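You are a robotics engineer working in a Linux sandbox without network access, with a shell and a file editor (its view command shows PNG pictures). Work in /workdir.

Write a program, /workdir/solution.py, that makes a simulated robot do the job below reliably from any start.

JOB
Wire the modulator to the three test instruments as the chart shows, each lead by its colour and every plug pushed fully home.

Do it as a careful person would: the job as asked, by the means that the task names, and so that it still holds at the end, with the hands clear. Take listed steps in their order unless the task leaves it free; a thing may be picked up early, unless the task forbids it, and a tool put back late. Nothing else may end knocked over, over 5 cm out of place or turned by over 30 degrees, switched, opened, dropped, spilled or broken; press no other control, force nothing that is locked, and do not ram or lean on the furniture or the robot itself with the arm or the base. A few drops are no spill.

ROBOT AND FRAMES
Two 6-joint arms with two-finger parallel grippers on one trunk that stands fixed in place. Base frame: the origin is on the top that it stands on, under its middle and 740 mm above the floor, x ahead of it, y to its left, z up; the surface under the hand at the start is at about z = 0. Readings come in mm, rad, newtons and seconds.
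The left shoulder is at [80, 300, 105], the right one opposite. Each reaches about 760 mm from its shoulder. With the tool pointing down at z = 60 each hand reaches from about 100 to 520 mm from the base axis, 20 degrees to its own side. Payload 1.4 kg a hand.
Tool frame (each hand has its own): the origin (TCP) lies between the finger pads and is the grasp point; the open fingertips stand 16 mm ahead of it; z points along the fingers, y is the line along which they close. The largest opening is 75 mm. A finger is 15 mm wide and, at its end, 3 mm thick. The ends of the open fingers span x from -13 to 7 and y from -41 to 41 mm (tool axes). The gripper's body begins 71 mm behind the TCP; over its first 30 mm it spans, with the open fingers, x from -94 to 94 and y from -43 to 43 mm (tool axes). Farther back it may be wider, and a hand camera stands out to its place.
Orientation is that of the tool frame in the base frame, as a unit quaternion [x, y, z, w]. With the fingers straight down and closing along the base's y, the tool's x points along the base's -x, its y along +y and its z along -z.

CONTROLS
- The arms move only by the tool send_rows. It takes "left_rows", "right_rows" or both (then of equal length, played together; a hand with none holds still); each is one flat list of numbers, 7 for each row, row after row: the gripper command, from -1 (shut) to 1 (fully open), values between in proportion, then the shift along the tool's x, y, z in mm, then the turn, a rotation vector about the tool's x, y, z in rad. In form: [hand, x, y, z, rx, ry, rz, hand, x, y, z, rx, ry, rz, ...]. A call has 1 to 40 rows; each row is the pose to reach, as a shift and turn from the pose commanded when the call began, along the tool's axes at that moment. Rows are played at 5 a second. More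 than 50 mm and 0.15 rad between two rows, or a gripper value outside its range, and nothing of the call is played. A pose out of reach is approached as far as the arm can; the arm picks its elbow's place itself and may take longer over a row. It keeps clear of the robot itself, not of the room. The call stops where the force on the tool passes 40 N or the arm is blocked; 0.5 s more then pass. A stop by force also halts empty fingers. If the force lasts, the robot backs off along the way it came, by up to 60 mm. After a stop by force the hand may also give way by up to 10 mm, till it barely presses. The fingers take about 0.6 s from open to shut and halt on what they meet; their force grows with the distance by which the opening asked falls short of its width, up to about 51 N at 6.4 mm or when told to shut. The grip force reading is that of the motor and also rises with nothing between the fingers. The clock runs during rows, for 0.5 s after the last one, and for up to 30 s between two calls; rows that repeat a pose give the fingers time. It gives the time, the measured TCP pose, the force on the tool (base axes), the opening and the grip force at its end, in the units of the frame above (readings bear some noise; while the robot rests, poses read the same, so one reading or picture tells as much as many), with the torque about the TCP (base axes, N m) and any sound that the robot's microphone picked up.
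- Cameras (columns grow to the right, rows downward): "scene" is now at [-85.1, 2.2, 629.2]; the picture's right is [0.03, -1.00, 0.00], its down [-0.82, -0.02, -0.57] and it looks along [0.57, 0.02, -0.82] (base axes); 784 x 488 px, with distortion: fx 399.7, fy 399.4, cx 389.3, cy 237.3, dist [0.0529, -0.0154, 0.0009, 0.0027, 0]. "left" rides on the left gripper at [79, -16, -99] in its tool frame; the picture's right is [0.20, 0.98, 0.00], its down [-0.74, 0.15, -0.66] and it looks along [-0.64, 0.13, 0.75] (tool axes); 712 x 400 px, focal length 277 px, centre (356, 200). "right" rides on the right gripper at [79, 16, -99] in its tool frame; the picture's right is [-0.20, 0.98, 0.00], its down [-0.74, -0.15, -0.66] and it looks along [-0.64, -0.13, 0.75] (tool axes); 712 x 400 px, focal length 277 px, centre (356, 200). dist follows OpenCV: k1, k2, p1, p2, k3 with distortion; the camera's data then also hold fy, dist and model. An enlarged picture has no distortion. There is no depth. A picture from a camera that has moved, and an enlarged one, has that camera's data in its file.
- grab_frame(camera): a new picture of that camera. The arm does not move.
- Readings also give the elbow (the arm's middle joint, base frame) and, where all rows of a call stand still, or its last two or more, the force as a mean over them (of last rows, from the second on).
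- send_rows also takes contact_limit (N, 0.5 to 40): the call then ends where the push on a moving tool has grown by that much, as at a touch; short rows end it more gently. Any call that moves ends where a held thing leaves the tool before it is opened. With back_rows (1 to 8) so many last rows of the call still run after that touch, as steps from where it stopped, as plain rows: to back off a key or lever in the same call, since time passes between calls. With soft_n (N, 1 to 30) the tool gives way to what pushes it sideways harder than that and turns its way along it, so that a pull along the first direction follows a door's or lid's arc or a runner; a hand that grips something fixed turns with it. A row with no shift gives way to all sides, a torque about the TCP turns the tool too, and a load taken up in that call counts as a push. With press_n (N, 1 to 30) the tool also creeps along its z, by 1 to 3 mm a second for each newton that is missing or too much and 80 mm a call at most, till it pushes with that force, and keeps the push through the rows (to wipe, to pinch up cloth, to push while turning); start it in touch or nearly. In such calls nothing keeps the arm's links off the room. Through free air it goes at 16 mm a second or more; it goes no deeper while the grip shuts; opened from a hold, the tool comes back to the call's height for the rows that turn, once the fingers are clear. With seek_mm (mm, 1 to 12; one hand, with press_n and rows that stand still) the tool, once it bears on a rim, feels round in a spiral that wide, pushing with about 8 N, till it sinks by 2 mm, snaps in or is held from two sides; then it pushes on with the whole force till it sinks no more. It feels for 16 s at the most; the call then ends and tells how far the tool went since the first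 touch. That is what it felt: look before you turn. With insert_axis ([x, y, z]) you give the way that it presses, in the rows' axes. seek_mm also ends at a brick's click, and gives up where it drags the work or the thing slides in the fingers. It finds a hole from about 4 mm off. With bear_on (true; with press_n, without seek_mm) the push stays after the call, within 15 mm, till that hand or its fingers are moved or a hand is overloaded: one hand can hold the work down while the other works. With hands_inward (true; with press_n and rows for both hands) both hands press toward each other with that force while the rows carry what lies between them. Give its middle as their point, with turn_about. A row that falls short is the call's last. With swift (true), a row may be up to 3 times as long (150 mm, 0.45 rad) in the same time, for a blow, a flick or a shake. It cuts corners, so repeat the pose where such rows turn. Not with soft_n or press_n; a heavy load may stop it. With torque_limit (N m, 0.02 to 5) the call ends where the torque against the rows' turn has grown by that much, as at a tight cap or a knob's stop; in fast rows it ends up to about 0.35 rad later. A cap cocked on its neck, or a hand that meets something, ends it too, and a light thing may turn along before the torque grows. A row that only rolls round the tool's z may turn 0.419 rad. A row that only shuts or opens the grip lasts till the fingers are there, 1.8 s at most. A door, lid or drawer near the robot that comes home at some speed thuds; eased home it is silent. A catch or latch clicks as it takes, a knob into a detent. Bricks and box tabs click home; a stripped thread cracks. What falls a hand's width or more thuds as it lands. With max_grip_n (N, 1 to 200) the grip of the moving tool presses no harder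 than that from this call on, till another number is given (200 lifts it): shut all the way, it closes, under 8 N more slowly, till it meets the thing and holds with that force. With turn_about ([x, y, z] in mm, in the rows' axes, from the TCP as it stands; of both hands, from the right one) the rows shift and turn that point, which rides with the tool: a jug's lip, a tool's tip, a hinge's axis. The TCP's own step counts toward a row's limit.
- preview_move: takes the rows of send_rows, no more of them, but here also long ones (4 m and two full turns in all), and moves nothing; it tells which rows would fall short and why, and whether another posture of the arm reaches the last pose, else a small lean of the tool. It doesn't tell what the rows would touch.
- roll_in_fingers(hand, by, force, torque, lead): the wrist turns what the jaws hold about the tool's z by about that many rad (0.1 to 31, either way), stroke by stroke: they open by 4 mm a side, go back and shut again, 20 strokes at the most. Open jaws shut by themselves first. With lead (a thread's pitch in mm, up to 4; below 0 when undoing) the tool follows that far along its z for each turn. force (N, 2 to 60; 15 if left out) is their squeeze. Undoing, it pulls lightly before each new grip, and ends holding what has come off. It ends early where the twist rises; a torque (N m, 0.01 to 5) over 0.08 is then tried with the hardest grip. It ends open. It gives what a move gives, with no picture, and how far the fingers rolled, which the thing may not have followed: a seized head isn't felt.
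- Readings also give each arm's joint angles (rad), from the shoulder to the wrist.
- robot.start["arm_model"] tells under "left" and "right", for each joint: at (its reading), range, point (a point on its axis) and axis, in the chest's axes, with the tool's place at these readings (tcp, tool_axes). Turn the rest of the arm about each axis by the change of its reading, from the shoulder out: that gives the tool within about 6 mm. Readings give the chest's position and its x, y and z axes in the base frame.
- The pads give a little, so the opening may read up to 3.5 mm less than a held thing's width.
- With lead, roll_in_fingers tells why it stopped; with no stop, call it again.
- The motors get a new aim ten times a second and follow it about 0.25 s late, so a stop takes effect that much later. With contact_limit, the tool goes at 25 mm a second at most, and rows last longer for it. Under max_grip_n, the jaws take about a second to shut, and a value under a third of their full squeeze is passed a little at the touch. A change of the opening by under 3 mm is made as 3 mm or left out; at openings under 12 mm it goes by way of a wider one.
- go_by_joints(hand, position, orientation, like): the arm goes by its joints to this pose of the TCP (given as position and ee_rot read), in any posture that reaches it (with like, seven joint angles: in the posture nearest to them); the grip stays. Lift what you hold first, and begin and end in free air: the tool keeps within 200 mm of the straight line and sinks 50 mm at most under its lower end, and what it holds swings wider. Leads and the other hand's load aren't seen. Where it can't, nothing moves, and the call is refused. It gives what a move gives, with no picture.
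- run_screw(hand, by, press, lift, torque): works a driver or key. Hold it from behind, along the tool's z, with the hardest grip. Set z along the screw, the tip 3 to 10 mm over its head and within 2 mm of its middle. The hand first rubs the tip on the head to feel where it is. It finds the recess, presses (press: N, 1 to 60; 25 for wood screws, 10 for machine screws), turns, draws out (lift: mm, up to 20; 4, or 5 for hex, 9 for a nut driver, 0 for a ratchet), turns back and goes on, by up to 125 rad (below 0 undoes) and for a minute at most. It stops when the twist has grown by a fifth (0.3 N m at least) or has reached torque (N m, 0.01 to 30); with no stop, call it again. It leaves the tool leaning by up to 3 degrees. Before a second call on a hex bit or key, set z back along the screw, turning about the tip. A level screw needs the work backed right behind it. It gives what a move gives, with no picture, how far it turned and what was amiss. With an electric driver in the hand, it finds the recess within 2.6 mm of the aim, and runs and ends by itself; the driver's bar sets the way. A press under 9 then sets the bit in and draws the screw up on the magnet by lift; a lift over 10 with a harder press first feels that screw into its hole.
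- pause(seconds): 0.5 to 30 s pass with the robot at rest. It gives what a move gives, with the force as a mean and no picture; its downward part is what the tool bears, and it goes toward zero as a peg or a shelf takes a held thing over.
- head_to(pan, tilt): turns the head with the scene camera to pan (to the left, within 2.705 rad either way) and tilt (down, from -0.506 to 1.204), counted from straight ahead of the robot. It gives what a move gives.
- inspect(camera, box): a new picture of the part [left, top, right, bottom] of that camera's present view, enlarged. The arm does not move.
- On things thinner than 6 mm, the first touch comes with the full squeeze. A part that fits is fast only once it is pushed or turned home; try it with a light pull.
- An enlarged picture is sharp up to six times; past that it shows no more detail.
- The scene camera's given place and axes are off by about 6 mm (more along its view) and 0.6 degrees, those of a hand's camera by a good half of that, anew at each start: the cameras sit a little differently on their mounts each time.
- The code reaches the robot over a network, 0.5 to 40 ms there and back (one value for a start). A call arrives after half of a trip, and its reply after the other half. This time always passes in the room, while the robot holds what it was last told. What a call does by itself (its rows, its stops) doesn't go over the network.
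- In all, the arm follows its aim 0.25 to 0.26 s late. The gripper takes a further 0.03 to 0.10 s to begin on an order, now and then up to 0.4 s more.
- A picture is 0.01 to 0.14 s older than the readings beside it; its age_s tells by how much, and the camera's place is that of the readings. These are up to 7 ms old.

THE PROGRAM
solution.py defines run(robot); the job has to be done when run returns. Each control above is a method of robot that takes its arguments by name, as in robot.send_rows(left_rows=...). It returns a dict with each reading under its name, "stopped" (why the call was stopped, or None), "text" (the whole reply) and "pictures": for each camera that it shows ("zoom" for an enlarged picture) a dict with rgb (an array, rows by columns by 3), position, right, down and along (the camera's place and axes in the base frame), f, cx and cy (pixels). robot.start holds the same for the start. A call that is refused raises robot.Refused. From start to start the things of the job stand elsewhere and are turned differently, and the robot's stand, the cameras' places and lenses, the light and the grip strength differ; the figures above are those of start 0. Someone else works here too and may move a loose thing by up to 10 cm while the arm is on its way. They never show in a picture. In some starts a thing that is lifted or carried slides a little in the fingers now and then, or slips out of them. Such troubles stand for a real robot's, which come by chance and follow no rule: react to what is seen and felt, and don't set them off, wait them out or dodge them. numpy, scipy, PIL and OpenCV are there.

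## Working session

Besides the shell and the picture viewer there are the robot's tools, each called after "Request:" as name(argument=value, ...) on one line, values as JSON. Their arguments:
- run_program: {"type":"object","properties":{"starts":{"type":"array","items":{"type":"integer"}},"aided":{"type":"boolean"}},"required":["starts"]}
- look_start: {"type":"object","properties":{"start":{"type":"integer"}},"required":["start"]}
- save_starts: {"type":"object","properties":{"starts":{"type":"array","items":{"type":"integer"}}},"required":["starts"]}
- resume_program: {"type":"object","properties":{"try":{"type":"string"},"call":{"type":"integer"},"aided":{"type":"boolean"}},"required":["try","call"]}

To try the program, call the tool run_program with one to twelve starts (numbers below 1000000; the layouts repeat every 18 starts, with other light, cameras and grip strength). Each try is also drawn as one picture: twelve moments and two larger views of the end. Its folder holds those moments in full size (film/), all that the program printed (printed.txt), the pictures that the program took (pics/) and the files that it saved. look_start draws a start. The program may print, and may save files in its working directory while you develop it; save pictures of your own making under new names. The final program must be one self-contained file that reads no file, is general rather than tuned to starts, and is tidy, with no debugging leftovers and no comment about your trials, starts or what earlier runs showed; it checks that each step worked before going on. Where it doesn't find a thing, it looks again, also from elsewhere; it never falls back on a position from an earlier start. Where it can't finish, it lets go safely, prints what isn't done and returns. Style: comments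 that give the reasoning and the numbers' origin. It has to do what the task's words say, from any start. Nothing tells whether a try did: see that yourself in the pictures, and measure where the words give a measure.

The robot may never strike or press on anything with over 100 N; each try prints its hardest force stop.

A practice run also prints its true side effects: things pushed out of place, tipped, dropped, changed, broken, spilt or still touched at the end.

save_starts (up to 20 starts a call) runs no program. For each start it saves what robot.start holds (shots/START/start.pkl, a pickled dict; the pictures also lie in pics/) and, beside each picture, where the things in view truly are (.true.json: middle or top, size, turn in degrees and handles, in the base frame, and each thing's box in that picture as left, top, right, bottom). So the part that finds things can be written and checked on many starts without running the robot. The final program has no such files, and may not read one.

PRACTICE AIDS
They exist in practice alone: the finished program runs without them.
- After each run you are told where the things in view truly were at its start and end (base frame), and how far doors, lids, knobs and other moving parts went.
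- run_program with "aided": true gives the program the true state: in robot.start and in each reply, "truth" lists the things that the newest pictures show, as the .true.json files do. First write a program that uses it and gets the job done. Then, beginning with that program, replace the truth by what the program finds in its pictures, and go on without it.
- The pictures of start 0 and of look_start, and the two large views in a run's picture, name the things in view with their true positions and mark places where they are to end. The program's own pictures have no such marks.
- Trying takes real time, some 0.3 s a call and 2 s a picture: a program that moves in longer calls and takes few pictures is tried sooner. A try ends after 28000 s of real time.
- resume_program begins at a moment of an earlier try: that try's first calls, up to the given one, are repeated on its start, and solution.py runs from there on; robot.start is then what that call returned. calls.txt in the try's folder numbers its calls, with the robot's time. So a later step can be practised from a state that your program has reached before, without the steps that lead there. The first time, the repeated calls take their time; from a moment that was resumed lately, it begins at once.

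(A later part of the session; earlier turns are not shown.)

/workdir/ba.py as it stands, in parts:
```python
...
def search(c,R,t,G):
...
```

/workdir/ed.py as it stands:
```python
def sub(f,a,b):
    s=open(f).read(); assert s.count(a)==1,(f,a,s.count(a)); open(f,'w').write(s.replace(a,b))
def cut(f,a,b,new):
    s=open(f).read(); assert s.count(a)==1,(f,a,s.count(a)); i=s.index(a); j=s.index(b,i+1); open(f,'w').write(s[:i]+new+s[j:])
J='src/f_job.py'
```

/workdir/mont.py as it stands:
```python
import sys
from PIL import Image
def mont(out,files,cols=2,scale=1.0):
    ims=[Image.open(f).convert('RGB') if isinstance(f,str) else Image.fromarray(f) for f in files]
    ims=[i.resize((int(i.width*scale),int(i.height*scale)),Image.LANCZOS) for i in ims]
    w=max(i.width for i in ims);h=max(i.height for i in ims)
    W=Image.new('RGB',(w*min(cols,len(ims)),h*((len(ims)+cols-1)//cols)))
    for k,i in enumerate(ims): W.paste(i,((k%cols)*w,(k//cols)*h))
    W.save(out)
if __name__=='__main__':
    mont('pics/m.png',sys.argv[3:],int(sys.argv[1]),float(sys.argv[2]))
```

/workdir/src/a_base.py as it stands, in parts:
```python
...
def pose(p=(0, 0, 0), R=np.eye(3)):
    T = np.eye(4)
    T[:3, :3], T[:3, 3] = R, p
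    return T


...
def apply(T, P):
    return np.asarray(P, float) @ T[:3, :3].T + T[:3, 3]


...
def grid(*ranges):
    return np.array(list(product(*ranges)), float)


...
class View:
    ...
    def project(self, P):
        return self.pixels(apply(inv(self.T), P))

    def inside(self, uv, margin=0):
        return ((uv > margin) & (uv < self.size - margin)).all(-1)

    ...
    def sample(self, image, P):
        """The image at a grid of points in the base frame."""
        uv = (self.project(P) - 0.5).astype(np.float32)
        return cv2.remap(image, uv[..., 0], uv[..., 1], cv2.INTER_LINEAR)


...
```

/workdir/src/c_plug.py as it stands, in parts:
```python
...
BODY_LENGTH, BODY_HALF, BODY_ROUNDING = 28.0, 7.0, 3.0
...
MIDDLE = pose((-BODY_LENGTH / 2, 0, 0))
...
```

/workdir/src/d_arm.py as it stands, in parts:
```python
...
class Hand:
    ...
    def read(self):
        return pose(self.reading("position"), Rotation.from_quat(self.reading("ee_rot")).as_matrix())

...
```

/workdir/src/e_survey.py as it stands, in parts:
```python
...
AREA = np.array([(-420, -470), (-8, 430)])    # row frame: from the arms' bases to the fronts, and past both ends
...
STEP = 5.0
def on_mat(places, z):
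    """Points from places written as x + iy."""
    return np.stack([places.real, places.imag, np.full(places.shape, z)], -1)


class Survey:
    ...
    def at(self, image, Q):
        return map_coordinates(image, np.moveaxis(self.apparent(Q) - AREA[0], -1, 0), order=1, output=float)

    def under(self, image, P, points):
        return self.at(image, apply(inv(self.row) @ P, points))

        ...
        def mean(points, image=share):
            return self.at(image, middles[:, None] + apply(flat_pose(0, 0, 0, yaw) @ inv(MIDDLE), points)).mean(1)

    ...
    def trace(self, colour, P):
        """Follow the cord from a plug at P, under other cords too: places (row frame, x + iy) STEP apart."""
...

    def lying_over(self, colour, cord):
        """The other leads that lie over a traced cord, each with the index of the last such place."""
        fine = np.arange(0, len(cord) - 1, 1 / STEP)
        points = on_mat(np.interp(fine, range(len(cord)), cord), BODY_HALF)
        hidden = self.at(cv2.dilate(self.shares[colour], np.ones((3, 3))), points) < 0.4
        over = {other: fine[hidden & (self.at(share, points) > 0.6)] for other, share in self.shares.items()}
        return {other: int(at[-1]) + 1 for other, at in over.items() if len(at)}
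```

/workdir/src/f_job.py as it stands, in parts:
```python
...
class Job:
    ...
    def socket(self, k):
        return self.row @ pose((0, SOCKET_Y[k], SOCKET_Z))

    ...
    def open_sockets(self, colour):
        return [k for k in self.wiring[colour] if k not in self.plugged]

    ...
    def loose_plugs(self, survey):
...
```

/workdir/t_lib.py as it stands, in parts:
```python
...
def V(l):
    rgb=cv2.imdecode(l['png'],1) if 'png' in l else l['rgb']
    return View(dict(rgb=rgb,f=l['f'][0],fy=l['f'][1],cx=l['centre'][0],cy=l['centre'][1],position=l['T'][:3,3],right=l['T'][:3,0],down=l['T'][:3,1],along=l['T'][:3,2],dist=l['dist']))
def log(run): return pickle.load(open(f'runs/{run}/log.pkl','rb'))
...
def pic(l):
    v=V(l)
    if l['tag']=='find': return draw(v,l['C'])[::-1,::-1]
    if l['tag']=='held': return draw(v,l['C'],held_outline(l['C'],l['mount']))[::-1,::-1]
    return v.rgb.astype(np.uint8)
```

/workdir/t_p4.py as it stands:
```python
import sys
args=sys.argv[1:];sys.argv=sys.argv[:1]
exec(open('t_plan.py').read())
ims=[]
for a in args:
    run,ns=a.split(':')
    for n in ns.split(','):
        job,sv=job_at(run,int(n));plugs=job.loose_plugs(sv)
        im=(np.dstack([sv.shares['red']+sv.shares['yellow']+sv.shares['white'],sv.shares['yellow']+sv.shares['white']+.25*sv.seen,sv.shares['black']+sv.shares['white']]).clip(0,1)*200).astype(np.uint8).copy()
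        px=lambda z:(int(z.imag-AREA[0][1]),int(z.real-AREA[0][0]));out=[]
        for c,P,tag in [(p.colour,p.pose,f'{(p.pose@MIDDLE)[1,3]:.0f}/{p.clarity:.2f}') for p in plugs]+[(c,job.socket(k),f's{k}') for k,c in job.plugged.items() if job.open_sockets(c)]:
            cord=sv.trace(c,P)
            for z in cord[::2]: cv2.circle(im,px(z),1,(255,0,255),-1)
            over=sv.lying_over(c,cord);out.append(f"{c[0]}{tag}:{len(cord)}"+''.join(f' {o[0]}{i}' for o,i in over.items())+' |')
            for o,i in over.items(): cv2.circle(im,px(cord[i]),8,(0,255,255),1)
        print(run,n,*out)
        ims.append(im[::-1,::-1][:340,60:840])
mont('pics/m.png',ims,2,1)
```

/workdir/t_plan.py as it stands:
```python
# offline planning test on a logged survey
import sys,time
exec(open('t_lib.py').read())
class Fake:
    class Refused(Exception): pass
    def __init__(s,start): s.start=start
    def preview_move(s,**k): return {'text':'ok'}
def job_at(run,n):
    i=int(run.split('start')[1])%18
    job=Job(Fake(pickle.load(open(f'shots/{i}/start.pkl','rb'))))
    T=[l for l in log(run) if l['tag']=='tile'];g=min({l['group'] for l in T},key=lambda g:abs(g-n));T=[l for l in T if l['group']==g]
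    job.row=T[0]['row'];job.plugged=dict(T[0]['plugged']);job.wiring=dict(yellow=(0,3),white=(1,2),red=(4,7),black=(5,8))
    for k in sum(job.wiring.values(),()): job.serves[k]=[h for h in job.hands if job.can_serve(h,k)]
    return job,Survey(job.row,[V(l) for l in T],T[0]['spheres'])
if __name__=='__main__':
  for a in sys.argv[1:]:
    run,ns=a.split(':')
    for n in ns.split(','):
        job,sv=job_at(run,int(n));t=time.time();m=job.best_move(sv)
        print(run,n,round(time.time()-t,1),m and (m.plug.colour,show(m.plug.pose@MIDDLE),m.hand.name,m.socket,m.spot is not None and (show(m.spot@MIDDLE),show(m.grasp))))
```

```bash
cd /workdir; ./brief.sh 023_start6 023_start11 022_start9 022_start12
```

```text
##### 023_start6
EMPTY 0.0
loose(8) y[327 -120]/-75/0.98 y[310 341]/72/0.89 w[209 341]/60/0.93 w[116 -114]/-83/0.85 r[274 232]/66/0.90 r[347 -210]/-60/0.84 b[202 189]/77/0.92 b[271 -259]/-57/0.85 #
== yellow 0.89 left [309.7 341.1] 72.3° -> 0 # 47 t 36.9
picked [1.8 9.8 -1] -0.9° 13.0 [-1.2 -2.1 8.8]
loose(7) y[325 -107]/-66/0.98 # 84
== yellow 0.98 left [324.6 -106.8] -66.2° -> 3 # 85 t 76.2
loose(6) r[264 234]/67/0.80 # 122
== white 0.93 left [208.5 340.5] 59.7° -> 1 # 124 t 117.3
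loose(5) w[117 -112]/-98/0.82 # 161
== white 0.82 left [116.7 -112] -97.7° -> 2 # 162 t 157.0
== red 0.83 right [347.2 -210.3] -59.1° -> 7 # 198 t 197.8
loose(3) r[262 238]/-127/0.38 # 238
== black 0.83 right [270.2 -258.5] -57.6° -> 8 # 240 t 240.0
loose(2) r[261 238]/-116/0.29 # 280
== black 0.78 right [197.7 188.5] 82.2° -> 5 # 281 t 279.9
picked [8.7 8.5 5.1] 2.2° 13.6 [0 0.9 3.9]
The black plug: the arm does not get to its place
Stopping out of reach
Not done: no red plug in socket [5], counted from the left.
Not done: no black plug in socket [6], counted from the left.
##### 023_start11
EMPTY 0.0
loose(8) y[349 305]/59/1.00 y[249 -137]/-83/0.99 w[184 -193]/-66/0.81 w[147 259]/74/0.78 r[371 151]/67/0.89 r[371 -302]/-67/0.83 b[130 305]/-135/0.95 b[231 244]/68/0.95 #
== yellow 1.0 left [349.4 305.3] 59.4° -> 0 # 47 t 36.4
==CORD red 1.0 right [356.4 -268.7] -66.4° -> [274.4 -201.1] -41.5° grasp [-21.7 0 10.3] [180 28.6 180] # 98 t 79.7
touched [350.6 -263.8 20.8] [-179.1 29.1 113.8] F [-9.6 2.9 13.8] # 103
The red cord: the fingers did not close on it alone
loose(7) r[382 -297]/-58/0.82 # 108
==CORD red 1.0 right [351.6 -238.9] -76.7° -> [254.1 -166.2] -43.5° grasp [-21.7 0 10.3] [180 28.6 180] # 111 t 95.7
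touched [349.5 -232.7 13.9] [179.9 29.1 103.2] F [-1.4 3.1 17.2] # 119
picked [0 -0 0] 0° 1.3 [-1.7 1.5 16]
loose(7) y[248 -137]/-75/1.00 r[314 -210]/-30/0.94 r[373 156]/50/0.89 # 126
== red 0.89 left [372.5 156.3] 50.1° -> 4 # 128 t 122.4
loose(6) r[315 -214]/-22/0.95 # 160
== red 0.95 right [314.6 -213.8] -21.7° -> 7 # 161 t 158.8
== yellow 0.89 left [248.6 -138] -74.6° -> 3 # 195 t 194.0
measured NONE
measured NONE
measured NONE
pushed False [4.6 15.5 -2.8] [3.7 0 0.6] F [-12 -4.3 1.4] # 235 heard: pop
comes away True [-14.9 13.9 -6.9] [4.6 2.2 -0.9] F [3.6 -2.7 0.1] # 237
INSERTED False [-21.8 37.9 -2.3] [9.5 0.5 1.8] F [0.4 1.6 -1.7] # 238
measured [-2.9 -0 -4.8] [0 3.1 0] True
loose(5) r[299 -113]/0/0.87 # 276
== red 0.87 right [299.3 -112.6] 0.4° -> 7 # 277 t 270.2
picked [-4.8 1.8 0.9] 1.2° 14.6 [-0.5 -1.7 -1.1]
measured NONE
measured NONE
measured NONE
==CORD white 1.0 right [130.5 195.8] 85° -> [252.6 43.8] 120.6° grasp [-21.7 0 10.3] [180 28.6 180] # 345 t 311.1
touched [129.7 188 21.1] [-180 28.7 -94.9] F [-1.9 -2.3 15.6] # 351
picked [0 -0 0] 0° 1.3 [-1.6 -6.9 11.8]
loose(4) w[182 -210]/-29/0.82 w[235 108]/107/0.69 # 358
== white 0.82 right [181.8 -210.2] -28.6° -> 2 # 360 t 345.2
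SIGHT FAILED [-4 0.9 -0.1] [-0.2 -0.1 0.3] F [-2.5 -4.5 -0.8] # 377
SIGHT FAILED [-3.9 0.9 -0.1] [-0.2 -0.1 0.3] F [-2.3 -3.7 -1.3] # 379
pushed False [20.6 -3.6 2.4] [-0.9 -0.1 -0] F [-34.1 -6.1 1.8] # 400
comes away True [-15.8 -2.5 -10.7] [-1 5.2 2] F [0.2 -0.3 1.1] # 404
INSERTED False [-20.6 0.8 0] [0.3 0.7 0.2] F [1.5 3.1 0] # 405
pushed False [20.2 -3.4 1.6] [-0.8 -0.1 0.2] F [-34.6 -6.4 0.1] # 432
comes away True [2.4 1.8 -2.3] [0.1 0.8 0.6] F [4 2 2.1] # 436
INSERTED False [-19.6 -1.3 -3.1] [-0.5 0.3 0.5] F [0.9 1.7 -2] # 437
loose(3) w[229 106]/125/0.88 # 466
cpu 3.7 # 486
== white 0.88 left [229.1 106.2] 125.4° -> [331.6 174.3] 36.4° grasp [-14 0 12] [180 0 -0] # 486 t 450.9
picked [8.1 4.4 1.9] -2.8° 14.6 [-1.4 1.2 0.7]
loose(3) w[335 168]/45/0.98 # 499
== white 0.98 left [334.9 167.7] 45.4° -> 1 # 500 t 481.4
picked [0.9 5.6 1.4] -0.3° 14.3 [1.1 -2.8 0.1]
loose(2) b[229 -204]/-65/0.87 # 539
==CORD black 1.0 right [206.2 66.3] 82.8° -> [192.8 8.3] 79.9° grasp [-16.4 0 9.8] [180 8.6 180] # 556 t 522.5
touched [206 63.9 17.4] [180 8.5 -97.1] F [-0.3 1.5 10.6] # 562
picked 0° 0° 2.3 [0.9 2.2 9.9]
loose(2) b[236 -232]/-31/0.90 # 569
==CORD black 1.0 right [202.9 55.5] 89.1° -> [212.8 8.5] 90.6° grasp [-16.4 0 9.8] [180 8.6 180] # 586 t 548.2
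touched [202.9 52.8 16.7] [-179.7 8.6 -90.8] F [-1.5 1 16] # 593
picked [0 -0 0] 0° 2.6 [0.5 2.6 15.7]
loose(2) b[150 328]/49/0.83 # 600
cpu 6.8 # 656
Not done: no black plug in socket [6, 9], counted from the left.
##### 022_start9
loose(8) y[316 163]/57/0.96 y[290 -296]/-73/0.95 w[105 -145]/-68/0.77 w[165 304]/60/0.63 r[306 289]/67/0.91 r[251 -163]/-68/0.90 b[183 -228]/-70/0.85 b[-8 135]/-175/0.81 
cpu 3.1 # 92
==CORD white 1.0 right [127.6 155.3] 81.8° -> [249.2 -51.8] 106.3° grasp [-21.7 0 10.3] [180 28.6 180] # 92 t 36.9
touched [127.3 148 16.8] [-179.9 28.8 -98.1] F [-1.7 -2.1 13.9] # 98
The white cord: the fingers did not close on it alone
==CORD white 1.0 right [132.1 184.4] 88.8° -> [249.4 -16.8] 108.2° grasp [-21.7 0 10.3] [180 28.6 180] # 145 t 61.8
touched [132 175.9 16.8] [180 28.6 -91.4] F [-1.9 -8.9 15.4] # 152
The white cord: the fingers did not close on it alone
== yellow 0.97 right [315.5 162.8] 57.6° -> [230.1 168.3] 71.8° grasp [-23 0 13.1] [180 34.4 180] # 176 t 87.9
loose(8) y[289 -290]/-75/0.95 y[230 158]/67/0.36 # 195
== red 0.89 left [306.3 289.2] 66.6° -> 4 # 197 t 113.3
loose(7) r[254 -197]/-23/0.96 # 237
== red 0.96 right [254.2 -196.8] -22.7° -> 7 # 238 t 154.6
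== yellow 0.96 right [288.3 -289.4] -75.2° -> 3 # 283 t 195.6
loose(5) y[216 134]/126/0.22 # 330
== yellow 0.22 left [215.6 133.9] 125.9° -> [290.4 268.1] 53.8° grasp [-14 0 12] [180 0 -0] # 346 t 243.3
loose(5) y[292 263]/82/0.91 # 365
== yellow 0.91 left [292.1 262.9] 82.3° -> [250.5 293.2] 53.8° grasp [-18 0 13.2] [180 14.3 180] # 384 t 272.7
loose(5) y[255 288]/90/0.88 # 403
== yellow 0.88 left [254.6 288.2] 90.5° -> [290.4 268.1] 53.8° grasp [-18 0 13.2] [180 14.3 180] # 418 t 297.4
loose(5) y[294 263]/69/0.88 # 437
== yellow 0.88 left [294.3 263.3] 69.1° -> 0 # 438 t 322.9
picked [0.4 6.7 -0] 0.9° 14.4 [1 -1.3 0.1]
measured [-5.3 -0.4 1.6] [0 -4.7 0] True
pushed False [3.8 -0.2 -0.7] [-0.4 1.3 -0.1] F [-1.6 -0.1 3.1] # 480
comes away True [-2.5 -0.9 -0.6] [-0.2 0.3 -0.2] F [0.5 -0.2 0.4] # 482
INSERTED False [-11.2 0.2 3.9] [-0.2 -1.6 -0.1] F [1.9 0 1.5] # 483
measured [-4.7 -0.4 2.1] [0 -5.1 0] True
== white 0.83 left [105.9 -145.4] -73.9° -> [208.9 -156.6] -54.2° grasp [-18 0 13.2] [180 14.3 180] # 536 t 392.5
loose(4) w[163 297]/67/0.78 w[218 -155]/-53/0.77 # 555
==CORD white 1.0 left [149 116.2] 93.3° -> [289.4 -16.9] 115.2° grasp [-11.6 -0 9.8] [180 8.6 -0] # 587 t 418.7
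touched [148.8 118.4 18.9] [179.8 8.4 93.2] F [0.4 2.6 14] # 592
picked 0° 0° 3.0 [5.1 0.6 10.8]
loose(4) w[214 -303]/-91/0.78 w[219 123]/100/0.50 # 607
== white 0.78 left [214.3 -303.4] -90.8° -> 2 # 610 t 457.1
== white 0.58 right [215 127.9] 104.8° -> [250.3 243.2] 35.8° grasp [-23 0 13.1] [180 34.4 180] # 676 t 508.0
loose(3) w[258 242]/37/0.86 # 695
== white 0.86 left [257.9 241.7] 37.3° -> 1 # 696 t 536.4
== black 0.88 left [183.2 -227.6] -71.6° -> 5 # 751 t 575.6
loose(1) b[-11 136]/-113/0.86 # 791
Not done: no black plug in socket [9], counted from the left.
##### 022_start12
loose(8) y[310 66]/66/0.93 y[263 -392]/-76/0.88 w[122 45]/81/0.89 w[211 -404]/-58/0.84 r[290 -218]/-53/0.91 r[191 232]/81/0.89 b[138 199]/74/0.98 b[180 -259]/-62/0.89 # 4
== red 0.91 right [290.5 -217.8] -52.9° -> 7 # 49 t 31.7
loose(7) r[192 193]/81/0.95 # 81
== yellow 0.93 right [310 66.2] 66.1° -> 3 # 86 t 66.6
loose(6) y[263 -390]/-82/0.87 # 120
== red 0.96 right [191.9 190.4] 81.4° -> 4 # 121 t 105.5
== yellow 0.86 right [263.2 -389.9] -81.2° -> [222.9 -275.2] -91.1° grasp [-18 0 13.2] [180 14.3 180] # 169 t 144.4
loose(5) y[231 -280]/-61/0.94 # 182
== yellow 0.94 left [231 -279.6] -61° -> 0 # 183 t 168.1
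== white 0.86 right [211.4 -404.7] -58.3° -> 2 # 231 t 216.9
loose(3) w[112 36]/51/0.82 # 264
== white 0.82 right [112.4 36] 51.4° -> [210.3 100.1] 16.9° grasp [-14 0 12] [180 0 180] # 285 t 257.1
loose(3) w[217 98]/17/0.88 # 298
== white 0.88 right [217 97.9] 17.2° -> 1 # 300 t 279.6
==CORD black 1.0 right [128.2 164.6] 75.9° -> [228.2 -5.3] 118.4° grasp [-21.7 0 10.3] [180 28.6 180] # 359 t 318.5
touched [126 157.2 21.2] [180 28.8 -104.1] F [-0.1 -6.5 8.9] # 364
picked 0° 0° 2.1 [0 -0.8 11.5]
loose(2) b[185 -283]/-28/0.88 b[219 44]/109/0.88 # 371
== black 0.88 right [218.9 43.6] 109° -> 5 # 374 t 350.0
measured [-0.7 -0.1 -1.6] [0 6.3 0] True
loose(1) b[186 -288]/-6/0.94 # 411
loose(1) b[-33 80]/-8/0.33 # 431
Not done: no black plug in socket [9], counted from the left.
```

```bash
cd /workdir; cat t_lib.py t_y.py; python3 t_p4.py 023_start11:195,300 023_start6:100,250
```

```text
exec(''.join(open(f).read() for f in sorted(__import__('glob').glob('src/[a-g]_*.py')))+open('src/x_devtools.py').read())
from mont import mont
def V(l):
    rgb=cv2.imdecode(l['png'],1) if 'png' in l else l['rgb']
    return View(dict(rgb=rgb,f=l['f'][0],fy=l['f'][1],cx=l['centre'][0],cy=l['centre'][1],position=l['T'][:3,3],right=l['T'][:3,0],down=l['T'][:3,1],along=l['T'][:3,2],dist=l['dist']))
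def log(run): return pickle.load(open(f'runs/{run}/log.pkl','rb'))
def draw(v,C,outline=None,gamma=.75):
    im=(255*(v.rgb/255)**gamma).astype(np.uint8);P=(outline or plug_outline(C))[0]
    for u in v.pixels(apply(C,P))-.5: cv2.circle(im,tuple((u.clip(-999,2000)*16).astype(int)),12,(0,255,255),-1,cv2.LINE_AA,4)
    return im
def pic(l):
    v=V(l)
    if l['tag']=='find': return draw(v,l['C'])[::-1,::-1]
    if l['tag']=='held': return draw(v,l['C'],held_outline(l['C'],l['mount']))[::-1,::-1]
    return v.rgb.astype(np.uint8)
import sys
a=sys.argv[1:];sys.argv=sys.argv[:1]
exec(open('t_plan.py').read())
ims=[]
for s in a:
    run,n,x,y,col=s.split(':');x=float(x);y=float(y)
    job,sv=job_at(run,int(n))
    T=[l for l in log(run) if l['tag']=='tile'];g=min({l['group'] for l in T},key=lambda g:abs(g-int(n)));T=[l for l in T if l['group']==g]
    X,Y=np.meshgrid(np.arange(x+45,x-45,-.25),np.arange(y+45,y-45,-.25),indexing='ij');P=np.stack([X,Y,0*X+7],-1)
    rgb=np.zeros(P.shape,np.float32)
    for l in T:
        v=V(l);m=v.inside(v.project(P),2);rgb[m]=v.sample(v.rgb,P)[m]
    Q=apply(inv(job.row),P)
    sh={c:sv.at(sv.shares[c],Q) for c in COLOURS}
    ims+=[rgb.astype(np.uint8),(np.dstack([sh['red']+sh['yellow']+sh['white'],sh['yellow']+sh['white'],sh['black']+sh['white']]).clip(0,1)*255).astype(np.uint8)]
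    print(rgb[180,130:230:8].round().astype(int).tolist(),rgb[5,5],[round(c,2) for c,_ in sv.plugs(col)])
mont('pics/m.png',ims,4,1)
023_start11 195 y-139/0.92:80 | w-194/0.86:80 | w260/0.84:80 | b244/0.95:80 | b-205/0.90:80 | ys0:80 |
023_start11 300 w-194/0.85:80 | w260/0.84:80 | b244/0.95:80 y24 | b-205/0.89:80 y66 |
023_start6 100 y-107/0.99:80 | w340/0.96:80 | w-115/0.92:80 | r233/0.93:80 | r-210/0.88:80 | b189/0.96:80 | b-260/0.87:80 | ys0:80 |
023_start6 250 r238/0.38:1 | b-258/0.86:43 | b190/0.78:26 w11 | rs7:80 w63 |
```

```bash
cd /workdir; grep -n "^chart" runs/023_start6/out.txt runs/023_start11/out.txt; python3 - <<'E'
exec(open('t_lib.py').read())
L=log('023_start6')
print([(l['tag'],l['n']) for l in L if l['n']>270])
T=[l for l in L if l['tag']=='tile'];g=max(l['group'] for l in T)
ims=[pic(l) for l in T if l['group']==g][:4]+[pic(l) for l in L if l['n']>280 and l['tag']=='find'][-2:]
mont('pics/m.png',ims,3,.6)
E
grep "^#28[0-9]\|^#29[0-9]" runs/023_start6/replies.txt | cut -c1-420 | tail -12
```

```text
runs/023_start6/out.txt:1:chart {'yellow': (0, 3), 'white': (1, 2), 'red': (4, 7), 'black': (5, 8)} [390.4  30.6   0. ] [ 0.   0.  -0.3]
runs/023_start11/out.txt:1:chart {'yellow': (0, 3), 'white': (1, 2), 'red': (4, 7), 'black': (5, 8)} [403.1 -25.1   0. ] [0.  0.  0.4]
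[('tile', 274), ('tile', 274), ('tile', 278), ('tile', 278), ('tile', 278), ('tile', 278), ('find', 283), ('find', 285)]
#288 send_rows {'right_rows': (4, [-1.0, 0.0, 0.0, 0.0, 0.0, 0.0, 0.0])} :: t: 290.6 | right_position: [204.4, 180.9, 29.8] | right_ee_rot: [-0.654, 0.669, 0.229, 0.269] | right_contact_force: [0.0, 0.9, 3.9] | right_mean force: [-0.44, -0.92, 3.18] | right_moment: [0.02, -0.04, 0.1] | right_grip_width: 13.6 | right_grasp_force: 51.1 | right_joint angles: [1.25, 0.494, 0.0, 1.716, 0.222, 1.419, -0.241]
#289 send_rows {'right_rows': (23, [-1.0, 93.46, -118.94, -118.57, 0.59, 0.47, 1.37])} :: t: 295.8 | right_position: [328.2, 62.6, 66.1] | right_ee_rot: [-0.019, 0.991, 0.083, 0.104] | right_contact_force: [0.0, 8.6, 0.0] | right_moment: [0.26, -0.09, 0.31] | right_grip_width: 13.4 | right_grasp_force: 52.4 | right_joint angles: [0.88, 0.578, 0.0, 1.307, 0.991, 1.62, 0.834]
#290 send_rows {'right_rows': (6, [-1.0, 18.49, -42.17, -4.28, 0.17, 0.07, -0.03])} :: t: 297.6 | right_position: [326.5, 54.8, 61.8] | right_ee_rot: [-0.008, 0.993, 0.071, 0.099] | right_contact_force: [4.5, 18.6, -0.1] | right_moment: [0.6, -0.17, 0.33] | right_grip_width: 13.4 | right_grasp_force: 51.9 | right_joint angles: [0.873, 0.572, 0.0, 1.33, 1.002, 1.628, 0.85]
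#291 send_rows {'right_rows': (22, [-1.0, 126.81, 119.0, 16.74, -0.52, -0.31, -1.41])} :: t: 302.5 | right_position: [206.3, 132.0, 33.3] | right_ee_rot: [-0.673, 0.682, 0.153, 0.242] | right_contact_force: [12.5, 10.4, 1.6] | right_moment: [0.23, -0.06, 0.15] | right_grip_width: 13.9 | right_grasp_force: 51.7 | right_joint angles: [1.253, 0.405, 0.0, 1.772, 0.386, 1.522, -0.29]
#292 send_rows {'right_rows': (8, [-1.0, -38.19, 5.94, 19.14, -0.07, -0.12, 0.06])} :: t: 304.7 | right_position: [197.1, 158.5, 28.1] | right_ee_rot: [-0.654, 0.688, 0.209, 0.234] | right_contact_force: [10.5, 3.7, 9.2] | right_moment: [0.18, -0.09, 0.2] | right_grip_width: 13.9 | right_grasp_force: 51.9 | right_joint angles: [1.251, 0.466, 0.0, 1.723, 0.33, 1.431, -0.222]
#293 send_rows {'right_rows': (3, [-1.0, -12.21, -3.28, 11.63, 0.0, -0.05, -0.01])} :: t: 305.8 | right_position: [198.2, 161.7, 25.5] | right_ee_rot: [-0.652, 0.69, 0.21, 0.234] | right_contact_force: [7.3, -10.5, 25.1] | right_moment: [-0.6, -0.33, 0.15] | right_grip_width: 13.8 | right_grasp_force: 52.3 | right_joint angles: [1.251, 0.478, 0.0, 1.716, 0.321, 1.431, -0.218]
#294 send_rows {'right_rows': (3, [-0.31, 0.0, 0.0, 0.0, 0.0, 0.0, 0.0])} :: t: 307.2 | right_position: [195.0, 162.5, 22.6] | right_ee_rot: [-0.648, 0.694, 0.214, 0.228] | right_contact_force: [8.7, -2.4, 15.2] | right_mean force: [7.48, -3.91, 15.39] | right_moment: [-0.06, -0.26, -0.06] | right_grip_width: 26.5 | right_grasp_force: 3.5 | right_joint angles: [1.253, 0.485, 0.0, 1.716, 0.319, 1.422, -0.202]
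#295 send_rows {'right_rows': (21, [-0.31, 259.49, -96.47, -529.57, 1.04, 0.2, 1.4])} :: t: 311.1 | right_position: [356.6, -278.1, 267.6] | right_ee_rot: [-0.124, 0.972, -0.071, 0.188] | right_contact_force: [2.3, -0.5, 1.8] | right_moment: [0.0, -0.02, 0.02] | right_grip_width: 25.8 | right_grasp_force: 0.0 | right_joint angles: [0.176, 0.066, 0.0, 1.176, 1.525, 1.728, -0.106] | right hand out of reach, approached 
#296 pause {'seconds': 0.5} :: t: 312.1 | left_position: [261.3, 345.4, 257.0] | left_ee_rot: [-0.133, 0.944, 0.023, 0.3] | left_contact_force: [-0.9, -0.6, 0.2] | left_mean force: [0.62, 0.02, 0.31] | left_moment: [-0.02, -0.04, 0.02] | left_grip_width: 25.8 | left_grasp_force: 0.0 | left_joint angles: [-0.244, -0.49, 0.0, 1.709, 1.314, 1.555, 0.042] | right_position: [356.6, -278.1, 267.6] | right_ee_rot: [-0.124, 
#297 send_rows {'left_rows': (3, [-0.31, 0.0, 0.0, 0.0, 0.0, 0.0, 0.0])} :: t: 313.3 | left_position: [261.3, 345.3, 257.0] | left_ee_rot: [-0.133, 0.944, 0.023, 0.3] | left_contact_force: [-0.2, -0.5, 0.3] | left_mean force: [0.27, -0.06, -0.34] | left_moment: [-0.01, -0.02, 0.04] | left_grip_width: 25.8 | left_grasp_force: 0.0 | left_joint angles: [-0.244, -0.49, 0.0, 1.709, 1.314, 1.555, 0.042]
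#298 send_rows {'left_rows': (2, [-0.31, 0.0, 0.0, 0.0, 0.0, 0.0, 0.0])} :: t: 314.3 | left_position: [261.2, 345.3, 257.0] | left_ee_rot: [-0.133, 0.944, 0.023, 0.3] | left_contact_force: [0.3, 0.2, -0.1] | left_mean force: [0.4, -0.09, -0.07] | left_moment: [0.04, -0.03, 0.0] | left_grip_width: 25.8 | left_grasp_force: 0.0 | left_joint angles: [-0.244, -0.49, 0.0, 1.709, 1.314, 1.555, 0.042]
#299 send_rows {'right_rows': (3, [-0.31, 0.0, 0.0, 0.0, 0.0, 0.0, 0.0])} :: t: 315.4 | right_position: [356.5, -278.1, 267.6] | right_ee_rot: [-0.124, 0.972, -0.071, 0.188] | right_contact_force: [1.7, 1.2, 1.5] | right_mean force: [2.45, 0.14, 1.9] | right_moment: [0.0, -0.01, 0.03] | right_grip_width: 25.8 | right_grasp_force: 0.0 | right_joint angles: [0.176, 0.065, 0.0, 1.176, 1.525, 1.728, -0.106]
```

View /workdir/pics/m.png

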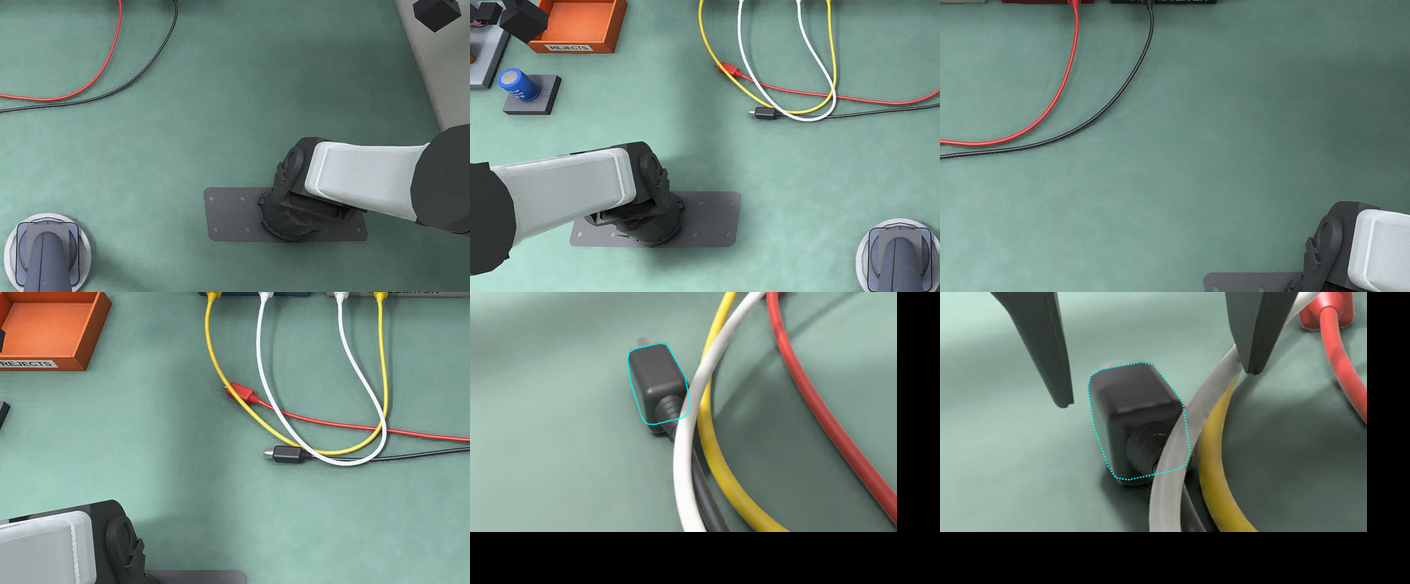

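```bash
cd /workdir; for r in runs/02*; do echo -n "$r: "; grep "^== move" $r/out.txt | python3 -c "
import sys,re
print(*[('C' if 'CORD' in l else '')+l.split()[2][0]+(re.search(r'-> (\S+)',l)[1] if re.search(r'-> \d #',l) else '>')+'#'+re.search(r'# (\d+)',l)[1] for l in sys.stdin])"; done
cat > t_top.py <<'E'
import sys
args=sys.argv[1:];sys.argv=sys.argv[:1]
exec(open('t_lib.py').read())
ims=[]
for a in args:
    run,ns=a.split(':');L=[l for l in log(run) if l['tag']=='tile']
    for n in (ns.split(',') if ns else sorted({l['group'] for l in L})):
        g=min({l['group'] for l in L},key=lambda g:abs(g-int(n)));T=[l for l in L if l['group']==g]
        X,Y=np.meshgrid(np.arange(10,-350,-1.),np.arange(420,-440,-1.),indexing='ij');P=apply(T[0]['row'],np.stack([X,Y,0*X+7],-1))
        rgb=np.zeros(P.shape,np.float32)
        for l in T:
            v=V(l);m=v.inside(v.project(P),2);rgb[m]=v.sample(v.rgb,P)[m]
        im=rgb.astype(np.uint8);cv2.putText(im,f'{run} {g}',(5,350),0,.8,(255,255,0),2);ims.append(im)
mont('pics/m.png',ims,3,.55)
E
```

```text
runs/020_start0: r4#42 r7#82 w1#119 w2#190 w2#199 y0#208 y3#248 b8#288 b5#323 w>#377 w2#391 w2#400 w>#434 w2#448 w2#457
runs/020_start3: w2#44 w1#82 b8#125 b5#160 y3#193 r4#202 y3#237 y>#248 y>#256 y>#264 y>#275
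runs/021_start12: r7#46 y3#82 r4#117 y>#163 y0#177 w2#217 w>#275 w1#290 b5#329
runs/021_start3: w>#48 r>#81 r>#99 y3#113 y>#158 y0#172 b8#207 r7#306 r4#341 b5#381 w2#418 b8#458 w>#509 w1#523
runs/021_start4: r>#61 b5#75 b8#110 b8#126 y0#159 y>#203 r4#217 y3#253 w2#288 w>#338 w1#352 b>#433 b>#481 b8#518 r7#557 b8#594
runs/021_start9: r4#44 r>#90 r7#104 b5#152 y0#198 y3#241 w>#296 w2#310 b>#426 b>#505 b>#591 b>#672 b8#724 w>#807
runs/022_start1: r7#43 r4#79 w1#118 w2#163 b5#205 b8#239 b8#369 y0#405 y3#441
runs/022_start12: r7#49 y3#86 r4#121 y>#169 y0#183 w2#231 w>#285 w1#300 Cb>#359 b5#374
runs/022_start4: r>#61 y0#82 b5#137 b8#187 b8#235 y>#389 b>#414 b8#428 Cr>#467 y3#482 r4#519 r7#555 w2#603 w>#651 w1#665
runs/022_start9: Cw>#92 Cw>#145 y>#176 r4#197 r7#238 y3#283 y>#346 y>#384 y>#418 y0#438 w>#536 Cw>#587 w2#610 w>#676 w1#696 b5#751
runs/023_start10: y0#47 y3#89 Cw>#154 r4#169 r7#204 Cb>#259 w>#299 w1#316 w2#356 b>#409 b5#424 b8#460
runs/023_start11: y0#47 Cr>#98 Cr>#111 r4#128 r7#161 y3#195 r7#277 Cw>#345 w2#360 w>#486 w1#500 Cb>#556 Cb>#586
runs/023_start5: y3#47 y0#82 w2#120 r7#175 w>#224 w>#255 w1#269 r>#331 r4#346 r4#360 b5#396 b8#431
runs/023_start6: y0#47 y3#85 w1#124 w2#162 r7#198 b8#240 b5#281
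runs/023_start8: y0#47 y3#88 w2#131 w1#167 b5#209 b>#262 b8#276 r7#312 r4#347
```

```bash
cd /workdir; python3 t_top.py 022_start12:45,84,120,165 023_start5:45,80 022_start4:135,185 020_start0:40,80 021_start9:42,88
```

```text
(no output)
```

View /workdir/pics/m.png

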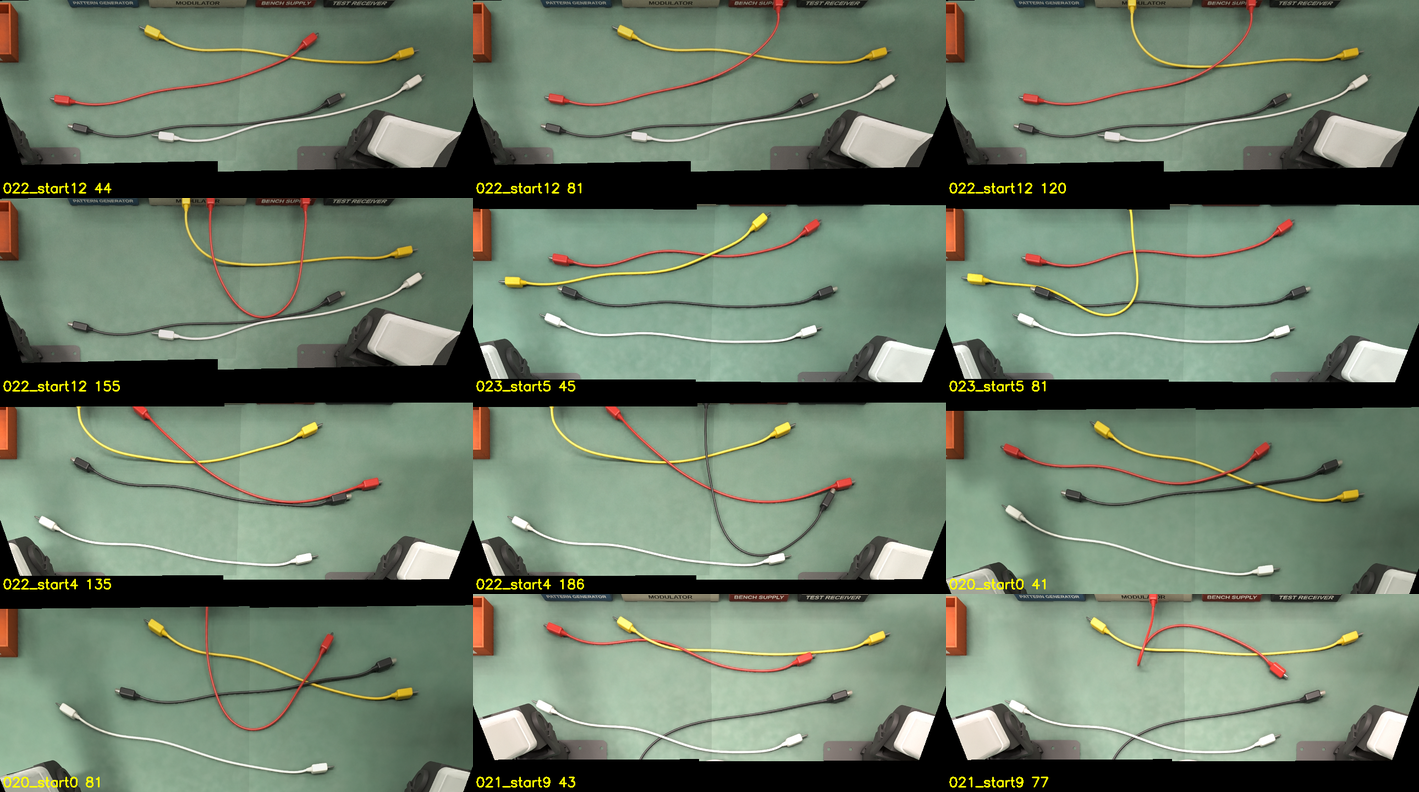

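```bash
cd /workdir; python3 - <<'E'
from ed import *
S='src/e_survey.py'
s=open(S).read();i=s.index('    def lying_over(')
open(S,'w').write(s[:i]+'''    def lying_over(self, colour, cord):
        """The other leads that lie over a traced cord, each with the indices of those places."""
        ways = np.gradient(cord) / STEP
        points = on_mat(cord[:, None, None] + ways[:, None, None] * (np.arange(-2, 3)[:, None] + (-1.5j, 0, 1.5j)), BODY_HALF)
        hidden = self.at(self.shares[colour], points).max(2) < 0.4
        over = {other: np.flatnonzero((hidden & (self.at(share, points[:, :, 1]) > 0.6)).any(1)) for other, share in self.shares.items()}
        return {other: at for other, at in over.items() if len(at)}
''')
E
cat > t_p4.py <<'E'
import sys
args=sys.argv[1:];sys.argv=sys.argv[:1]
exec(open('t_plan.py').read())
ims=[]
for a in args:
    run,ns=a.split(':')
    for n in ns.split(','):
        job,sv=job_at(run,int(n));plugs=job.loose_plugs(sv)
        im=(np.dstack([sv.shares['red']+sv.shares['yellow']+sv.shares['white'],sv.shares['yellow']+sv.shares['white']+.25*sv.seen,sv.shares['black']+sv.shares['white']]).clip(0,1)*200).astype(np.uint8).copy()
        px=lambda z:(int(z.imag-AREA[0][1]),int(z.real-AREA[0][0]));out=[]
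        for c,P,tag in [(p.colour,p.pose,f'{(p.pose@MIDDLE)[1,3]:.0f}/{p.clarity:.2f}') for p in plugs]+[(c,job.socket(k),f's{k}') for k,c in job.plugged.items() if job.open_sockets(c)]:
            cord=sv.trace(c,P)
            if len(cord)<3: continue
            over=sv.lying_over(c,cord)
            body={o:sv.under(s,P,grid(range(-40,1,2),(-4,0,4),(0,))).mean() for o,s in sv.shares.items() if o!=c}
            out.append(f"{c[0]}{tag}:{len(cord)}"+''.join(f' {o[0]}{i[0]}-{i[-1]}' for o,i in over.items())+''.join(f' B{o[0]}{v:.2f}' for o,v in body.items() if v>.03)+' |')
            for o,ii in over.items():
                for i in ii: cv2.circle(im,px(cord[i]),8,(0,255,255),1)
        print(run,n,*out)
        ims.append(im[::-1,::-1][:340,60:840])
mont('pics/m.png',ims,3,.6)
E
python3 t_p4.py 023_start11:195,300 023_start6:238,280 022_start12:45,120,165 023_start5:45,80 022_start4:135,185 020_start0:40,80 021_start9:42,88
```

```text
023_start11 195 y-139/0.92:80 r20-20 Br0.03 Bb0.04 | w-194/0.86:80 | w260/0.84:80 | b244/0.95:80 | b-205/0.90:80 | ys0:80 r66-66 |
023_start11 300 w-194/0.85:80 | w260/0.84:80 | b244/0.95:80 y15-24 | b-205/0.89:80 y58-66 |
023_start6 238 b-258/0.86:43 | b190/0.78:26 w1-10 Bw0.06 | rs7:80 w62-62 |
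023_start6 280 b189/0.82:80 w1-10 Bw0.04 | rs7:80 y61-62 w60-61 | bs8:80 w77-78 |
022_start12 45 y66/0.99:80 | y-392/0.93:80 Bb0.04 | w45/0.93:80 | w-405/0.89:80 Bb0.04 | r232/0.96:80 | r-218/0.94:80 | b199/0.97:80 | b-258/0.90:80 |
022_start12 120 y-390/0.94:80 r45-45 | w45/0.92:80 | w-405/0.92:80 Bb0.05 | r191/0.99:80 | b199/0.97:80 | b-258/0.89:80 | rs7:80 | ys3:80 r40-40 |
022_start12 165 y-390/0.93:80 r65-65 | w-405/0.92:80 Bb0.03 | w45/0.91:80 | b199/0.96:80 w63-64 | b-258/0.90:80 w19-19 | ys3:80 r20-53 |
023_start5 45 y328/1.00:80 | y-121/0.98:80 | w-210/0.94:80 | w256/0.89:80 | r242/0.97:80 y49-50 | r-214/0.97:80 y34-36 | b224/0.96:80 | b-237/0.89:80 |
023_start5 80 y348/0.99:80 | w-210/0.94:80 | w256/0.89:80 | r242/0.99:80 y32-33 | r-215/0.98:80 y51-53 | b224/0.98:80 y7-28 | b-237/0.87:80 y55-77 | ys3:80 |
022_start4 135 y-166/0.98:80 r38-38 | w312/0.94:80 Bb0.04 | w-156/0.90:80 | r-276/0.91:80 | r142/0.47:80 | b246/0.96:80 | b-216/0.87:80 | ys0:80 r51-51 |
022_start4 185 y-167/0.99:80 r39-39 b24-24 | w312/0.93:80 Bb0.04 | w-156/0.88:80 | r-276/0.92:80 | r143/0.47:80 | b-246/0.87:80 | ys0:80 r50-50 b65-65 | bs5:80 |
020_start0 40 y149/0.99:80 r43-44 b54-55 | y-302/0.99:80 r42-42 b30-31 | w311/0.98:80 | w-146/0.93:80 | r313/0.98:80 | r-141/0.97:80 | b200/0.98:80 | b-263/0.84:80 |
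020_start0 80 y-302/0.99:80 b30-31 | y149/0.98:80 b55-55 | w311/0.99:80 | w-146/0.93:80 | r-162/0.84:80 y11-11 | b200/0.99:80 r27-59 | b-263/0.85:80 r25-57 | rs4:79 |
021_start9 42 y163/1.00:80 r18-19 | y-296/0.97:80 r66-66 | w-146/0.87:80 Bb0.05 | w306/0.83:80 Bb0.05 | r289/0.99:80 y29-31 | r-163/0.96:80 y52-55 | b-227/0.92:73 w61-61 |
021_start9 88 y162/0.99:80 r14-56 | y-296/0.97:80 r28-71 | w-146/0.87:80 Bb0.05 | w307/0.76:80 Bb0.05 | r-164/0.99:58 | b-227/0.92:73 w61-61 | rs4:22 |
```

View /workdir/pics/m.png

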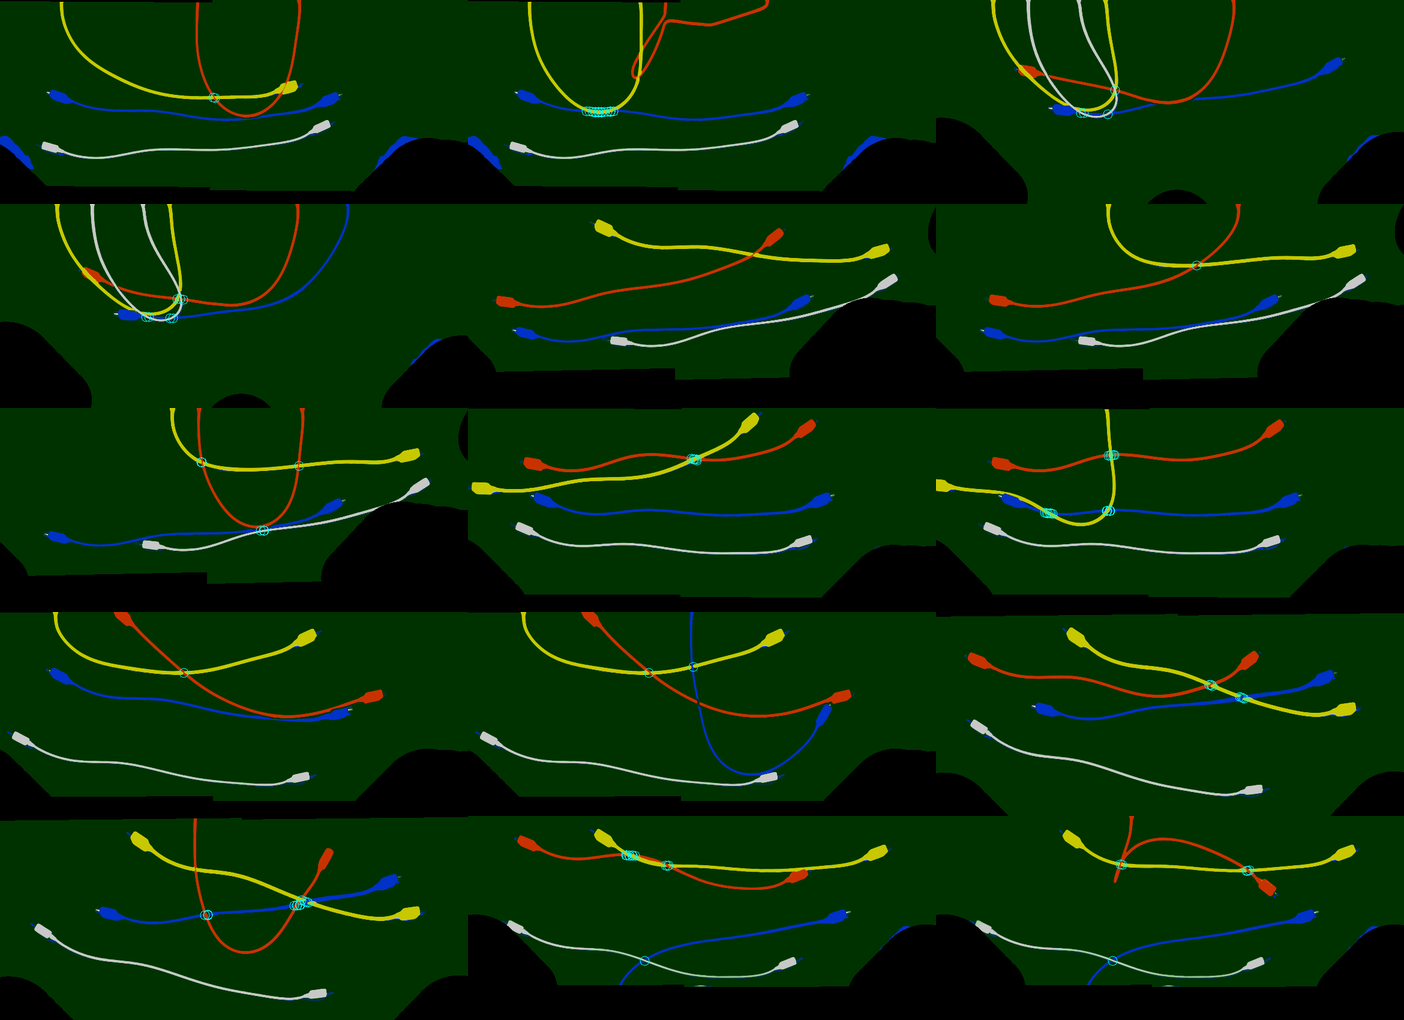

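```bash
cd /workdir; cat > t_p5.py <<'E'
import sys
args=sys.argv[1:];sys.argv=sys.argv[:1]
exec(open('t_plan.py').read())
for a in args:
    run,ns=a.split(':')
    for n in ns.split(','):
        job,sv=job_at(run,int(n));plugs=job.loose_plugs(sv);out=[];done=set()
        for c,P in [(job.plugged[k],job.socket(k)) for k in job.plugged if len(job.open_sockets(job.plugged[k]))]+[(p.colour,p.pose) for p in plugs]:
            if c in done: continue
            done.add(c);cord=sv.trace(c,P)
            ways=np.gradient(cord)/STEP
            pts=on_mat(cord[:,None,None]+ways[:,None,None]*(np.arange(-2,3)[:,None]+(-1.5j,0,1.5j)),BODY_HALF)
            own=sv.at(sv.shares[c],pts);side=on_mat(cord[:,None]+ways[:,None]*np.array([-6j,6j]),7)
            for o,s in sv.shares.items():
                if o==c: continue
                near=sv.at(cv2.dilate(s,np.ones((5,5))),on_mat(cord,7))>.7
                idx=np.flatnonzero(near)
                for grp in np.split(idx,np.flatnonzero(np.diff(idx)>1)+1):
                    if len(grp): 
                        v=sv.at(s,pts)[grp]
                        out.append(f"{c[0]}/{o[0]}{grp[0]}+{len(grp)}: own {own[grp].max(2).min():.2f} oth {v[:,:,1].max():.2f} d {(v[:,:,1]-own[grp].max(2)).max():.2f}|")
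        print(run,n,*out)
E
python3 t_p5.py 023_start11:195 023_start6:238 022_start12:45,165 022_start4:185 020_start0:80 021_start9:42
```

```text
023_start11 195 y/r66+2: own 0.40 oth 0.89 d 0.49|
023_start6 238 r/y62+1: own 0.00 oth 0.04 d 0.01| r/w62+1: own 0.00 oth 1.00 d 1.00|
022_start12 45 y/r46+1: own 0.40 oth 0.84 d 0.44| w/b35+2: own 1.00 oth 0.00 d -1.00| w/b38+2: own 1.00 oth 0.00 d -1.00| w/b41+1: own 1.00 oth 0.00 d -1.00| w/b44+1: own 1.00 oth 0.00 d -1.00| r/y79+1: own 1.00 oth 0.33 d -0.67|
022_start12 165 y/r20+2: own 0.32 oth 0.95 d 0.63| y/r53+1: own 0.22 oth 0.93 d 0.71| w/b42+1: own 1.00 oth 0.00 d -1.00| w/b45+1: own 1.00 oth 0.00 d -1.00| w/b47+2: own 1.00 oth 0.00 d -1.00| b/w61+6: own 0.22 oth 1.00 d 0.78|
022_start4 185 y/r50+2: own 0.10 oth 0.93 d 0.82| y/b65+1: own 0.00 oth 1.00 d 1.00| b/y17+1: own 1.00 oth 0.00 d -1.00| b/r29+2: own 0.00 oth 0.09 d 0.09| r/y62+3: own 0.94 oth 0.11 d -0.88|
020_start0 80 r/y16+3: own 0.54 oth 0.46 d -0.09| r/y78+1: own 0.76 oth 0.39 d -0.37| y/r32+1: own 0.95 oth 0.05 d -0.91| y/r69+1: own 0.49 oth 0.51 d 0.02| y/b30+2: own 0.00 oth 1.00 d 1.00| b/y62+2: own 1.00 oth 0.00 d -1.00| b/r27+2: own 0.00 oth 1.00 d 1.00| b/r57+3: own 0.00 oth 1.00 d 1.00|
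021_start9 42 y/r18+3: own 0.01 oth 1.00 d 0.99| y/r64+1: own 0.93 oth 0.07 d -0.87| w/b44+2: own 0.93 oth 0.00 d -0.93| r/y28+8: own 0.00 oth 1.00 d 1.00| r/y40+6: own 0.92 oth 0.11 d -0.84| b/w61+1: own 0.00 oth 0.97 d 0.97|
```

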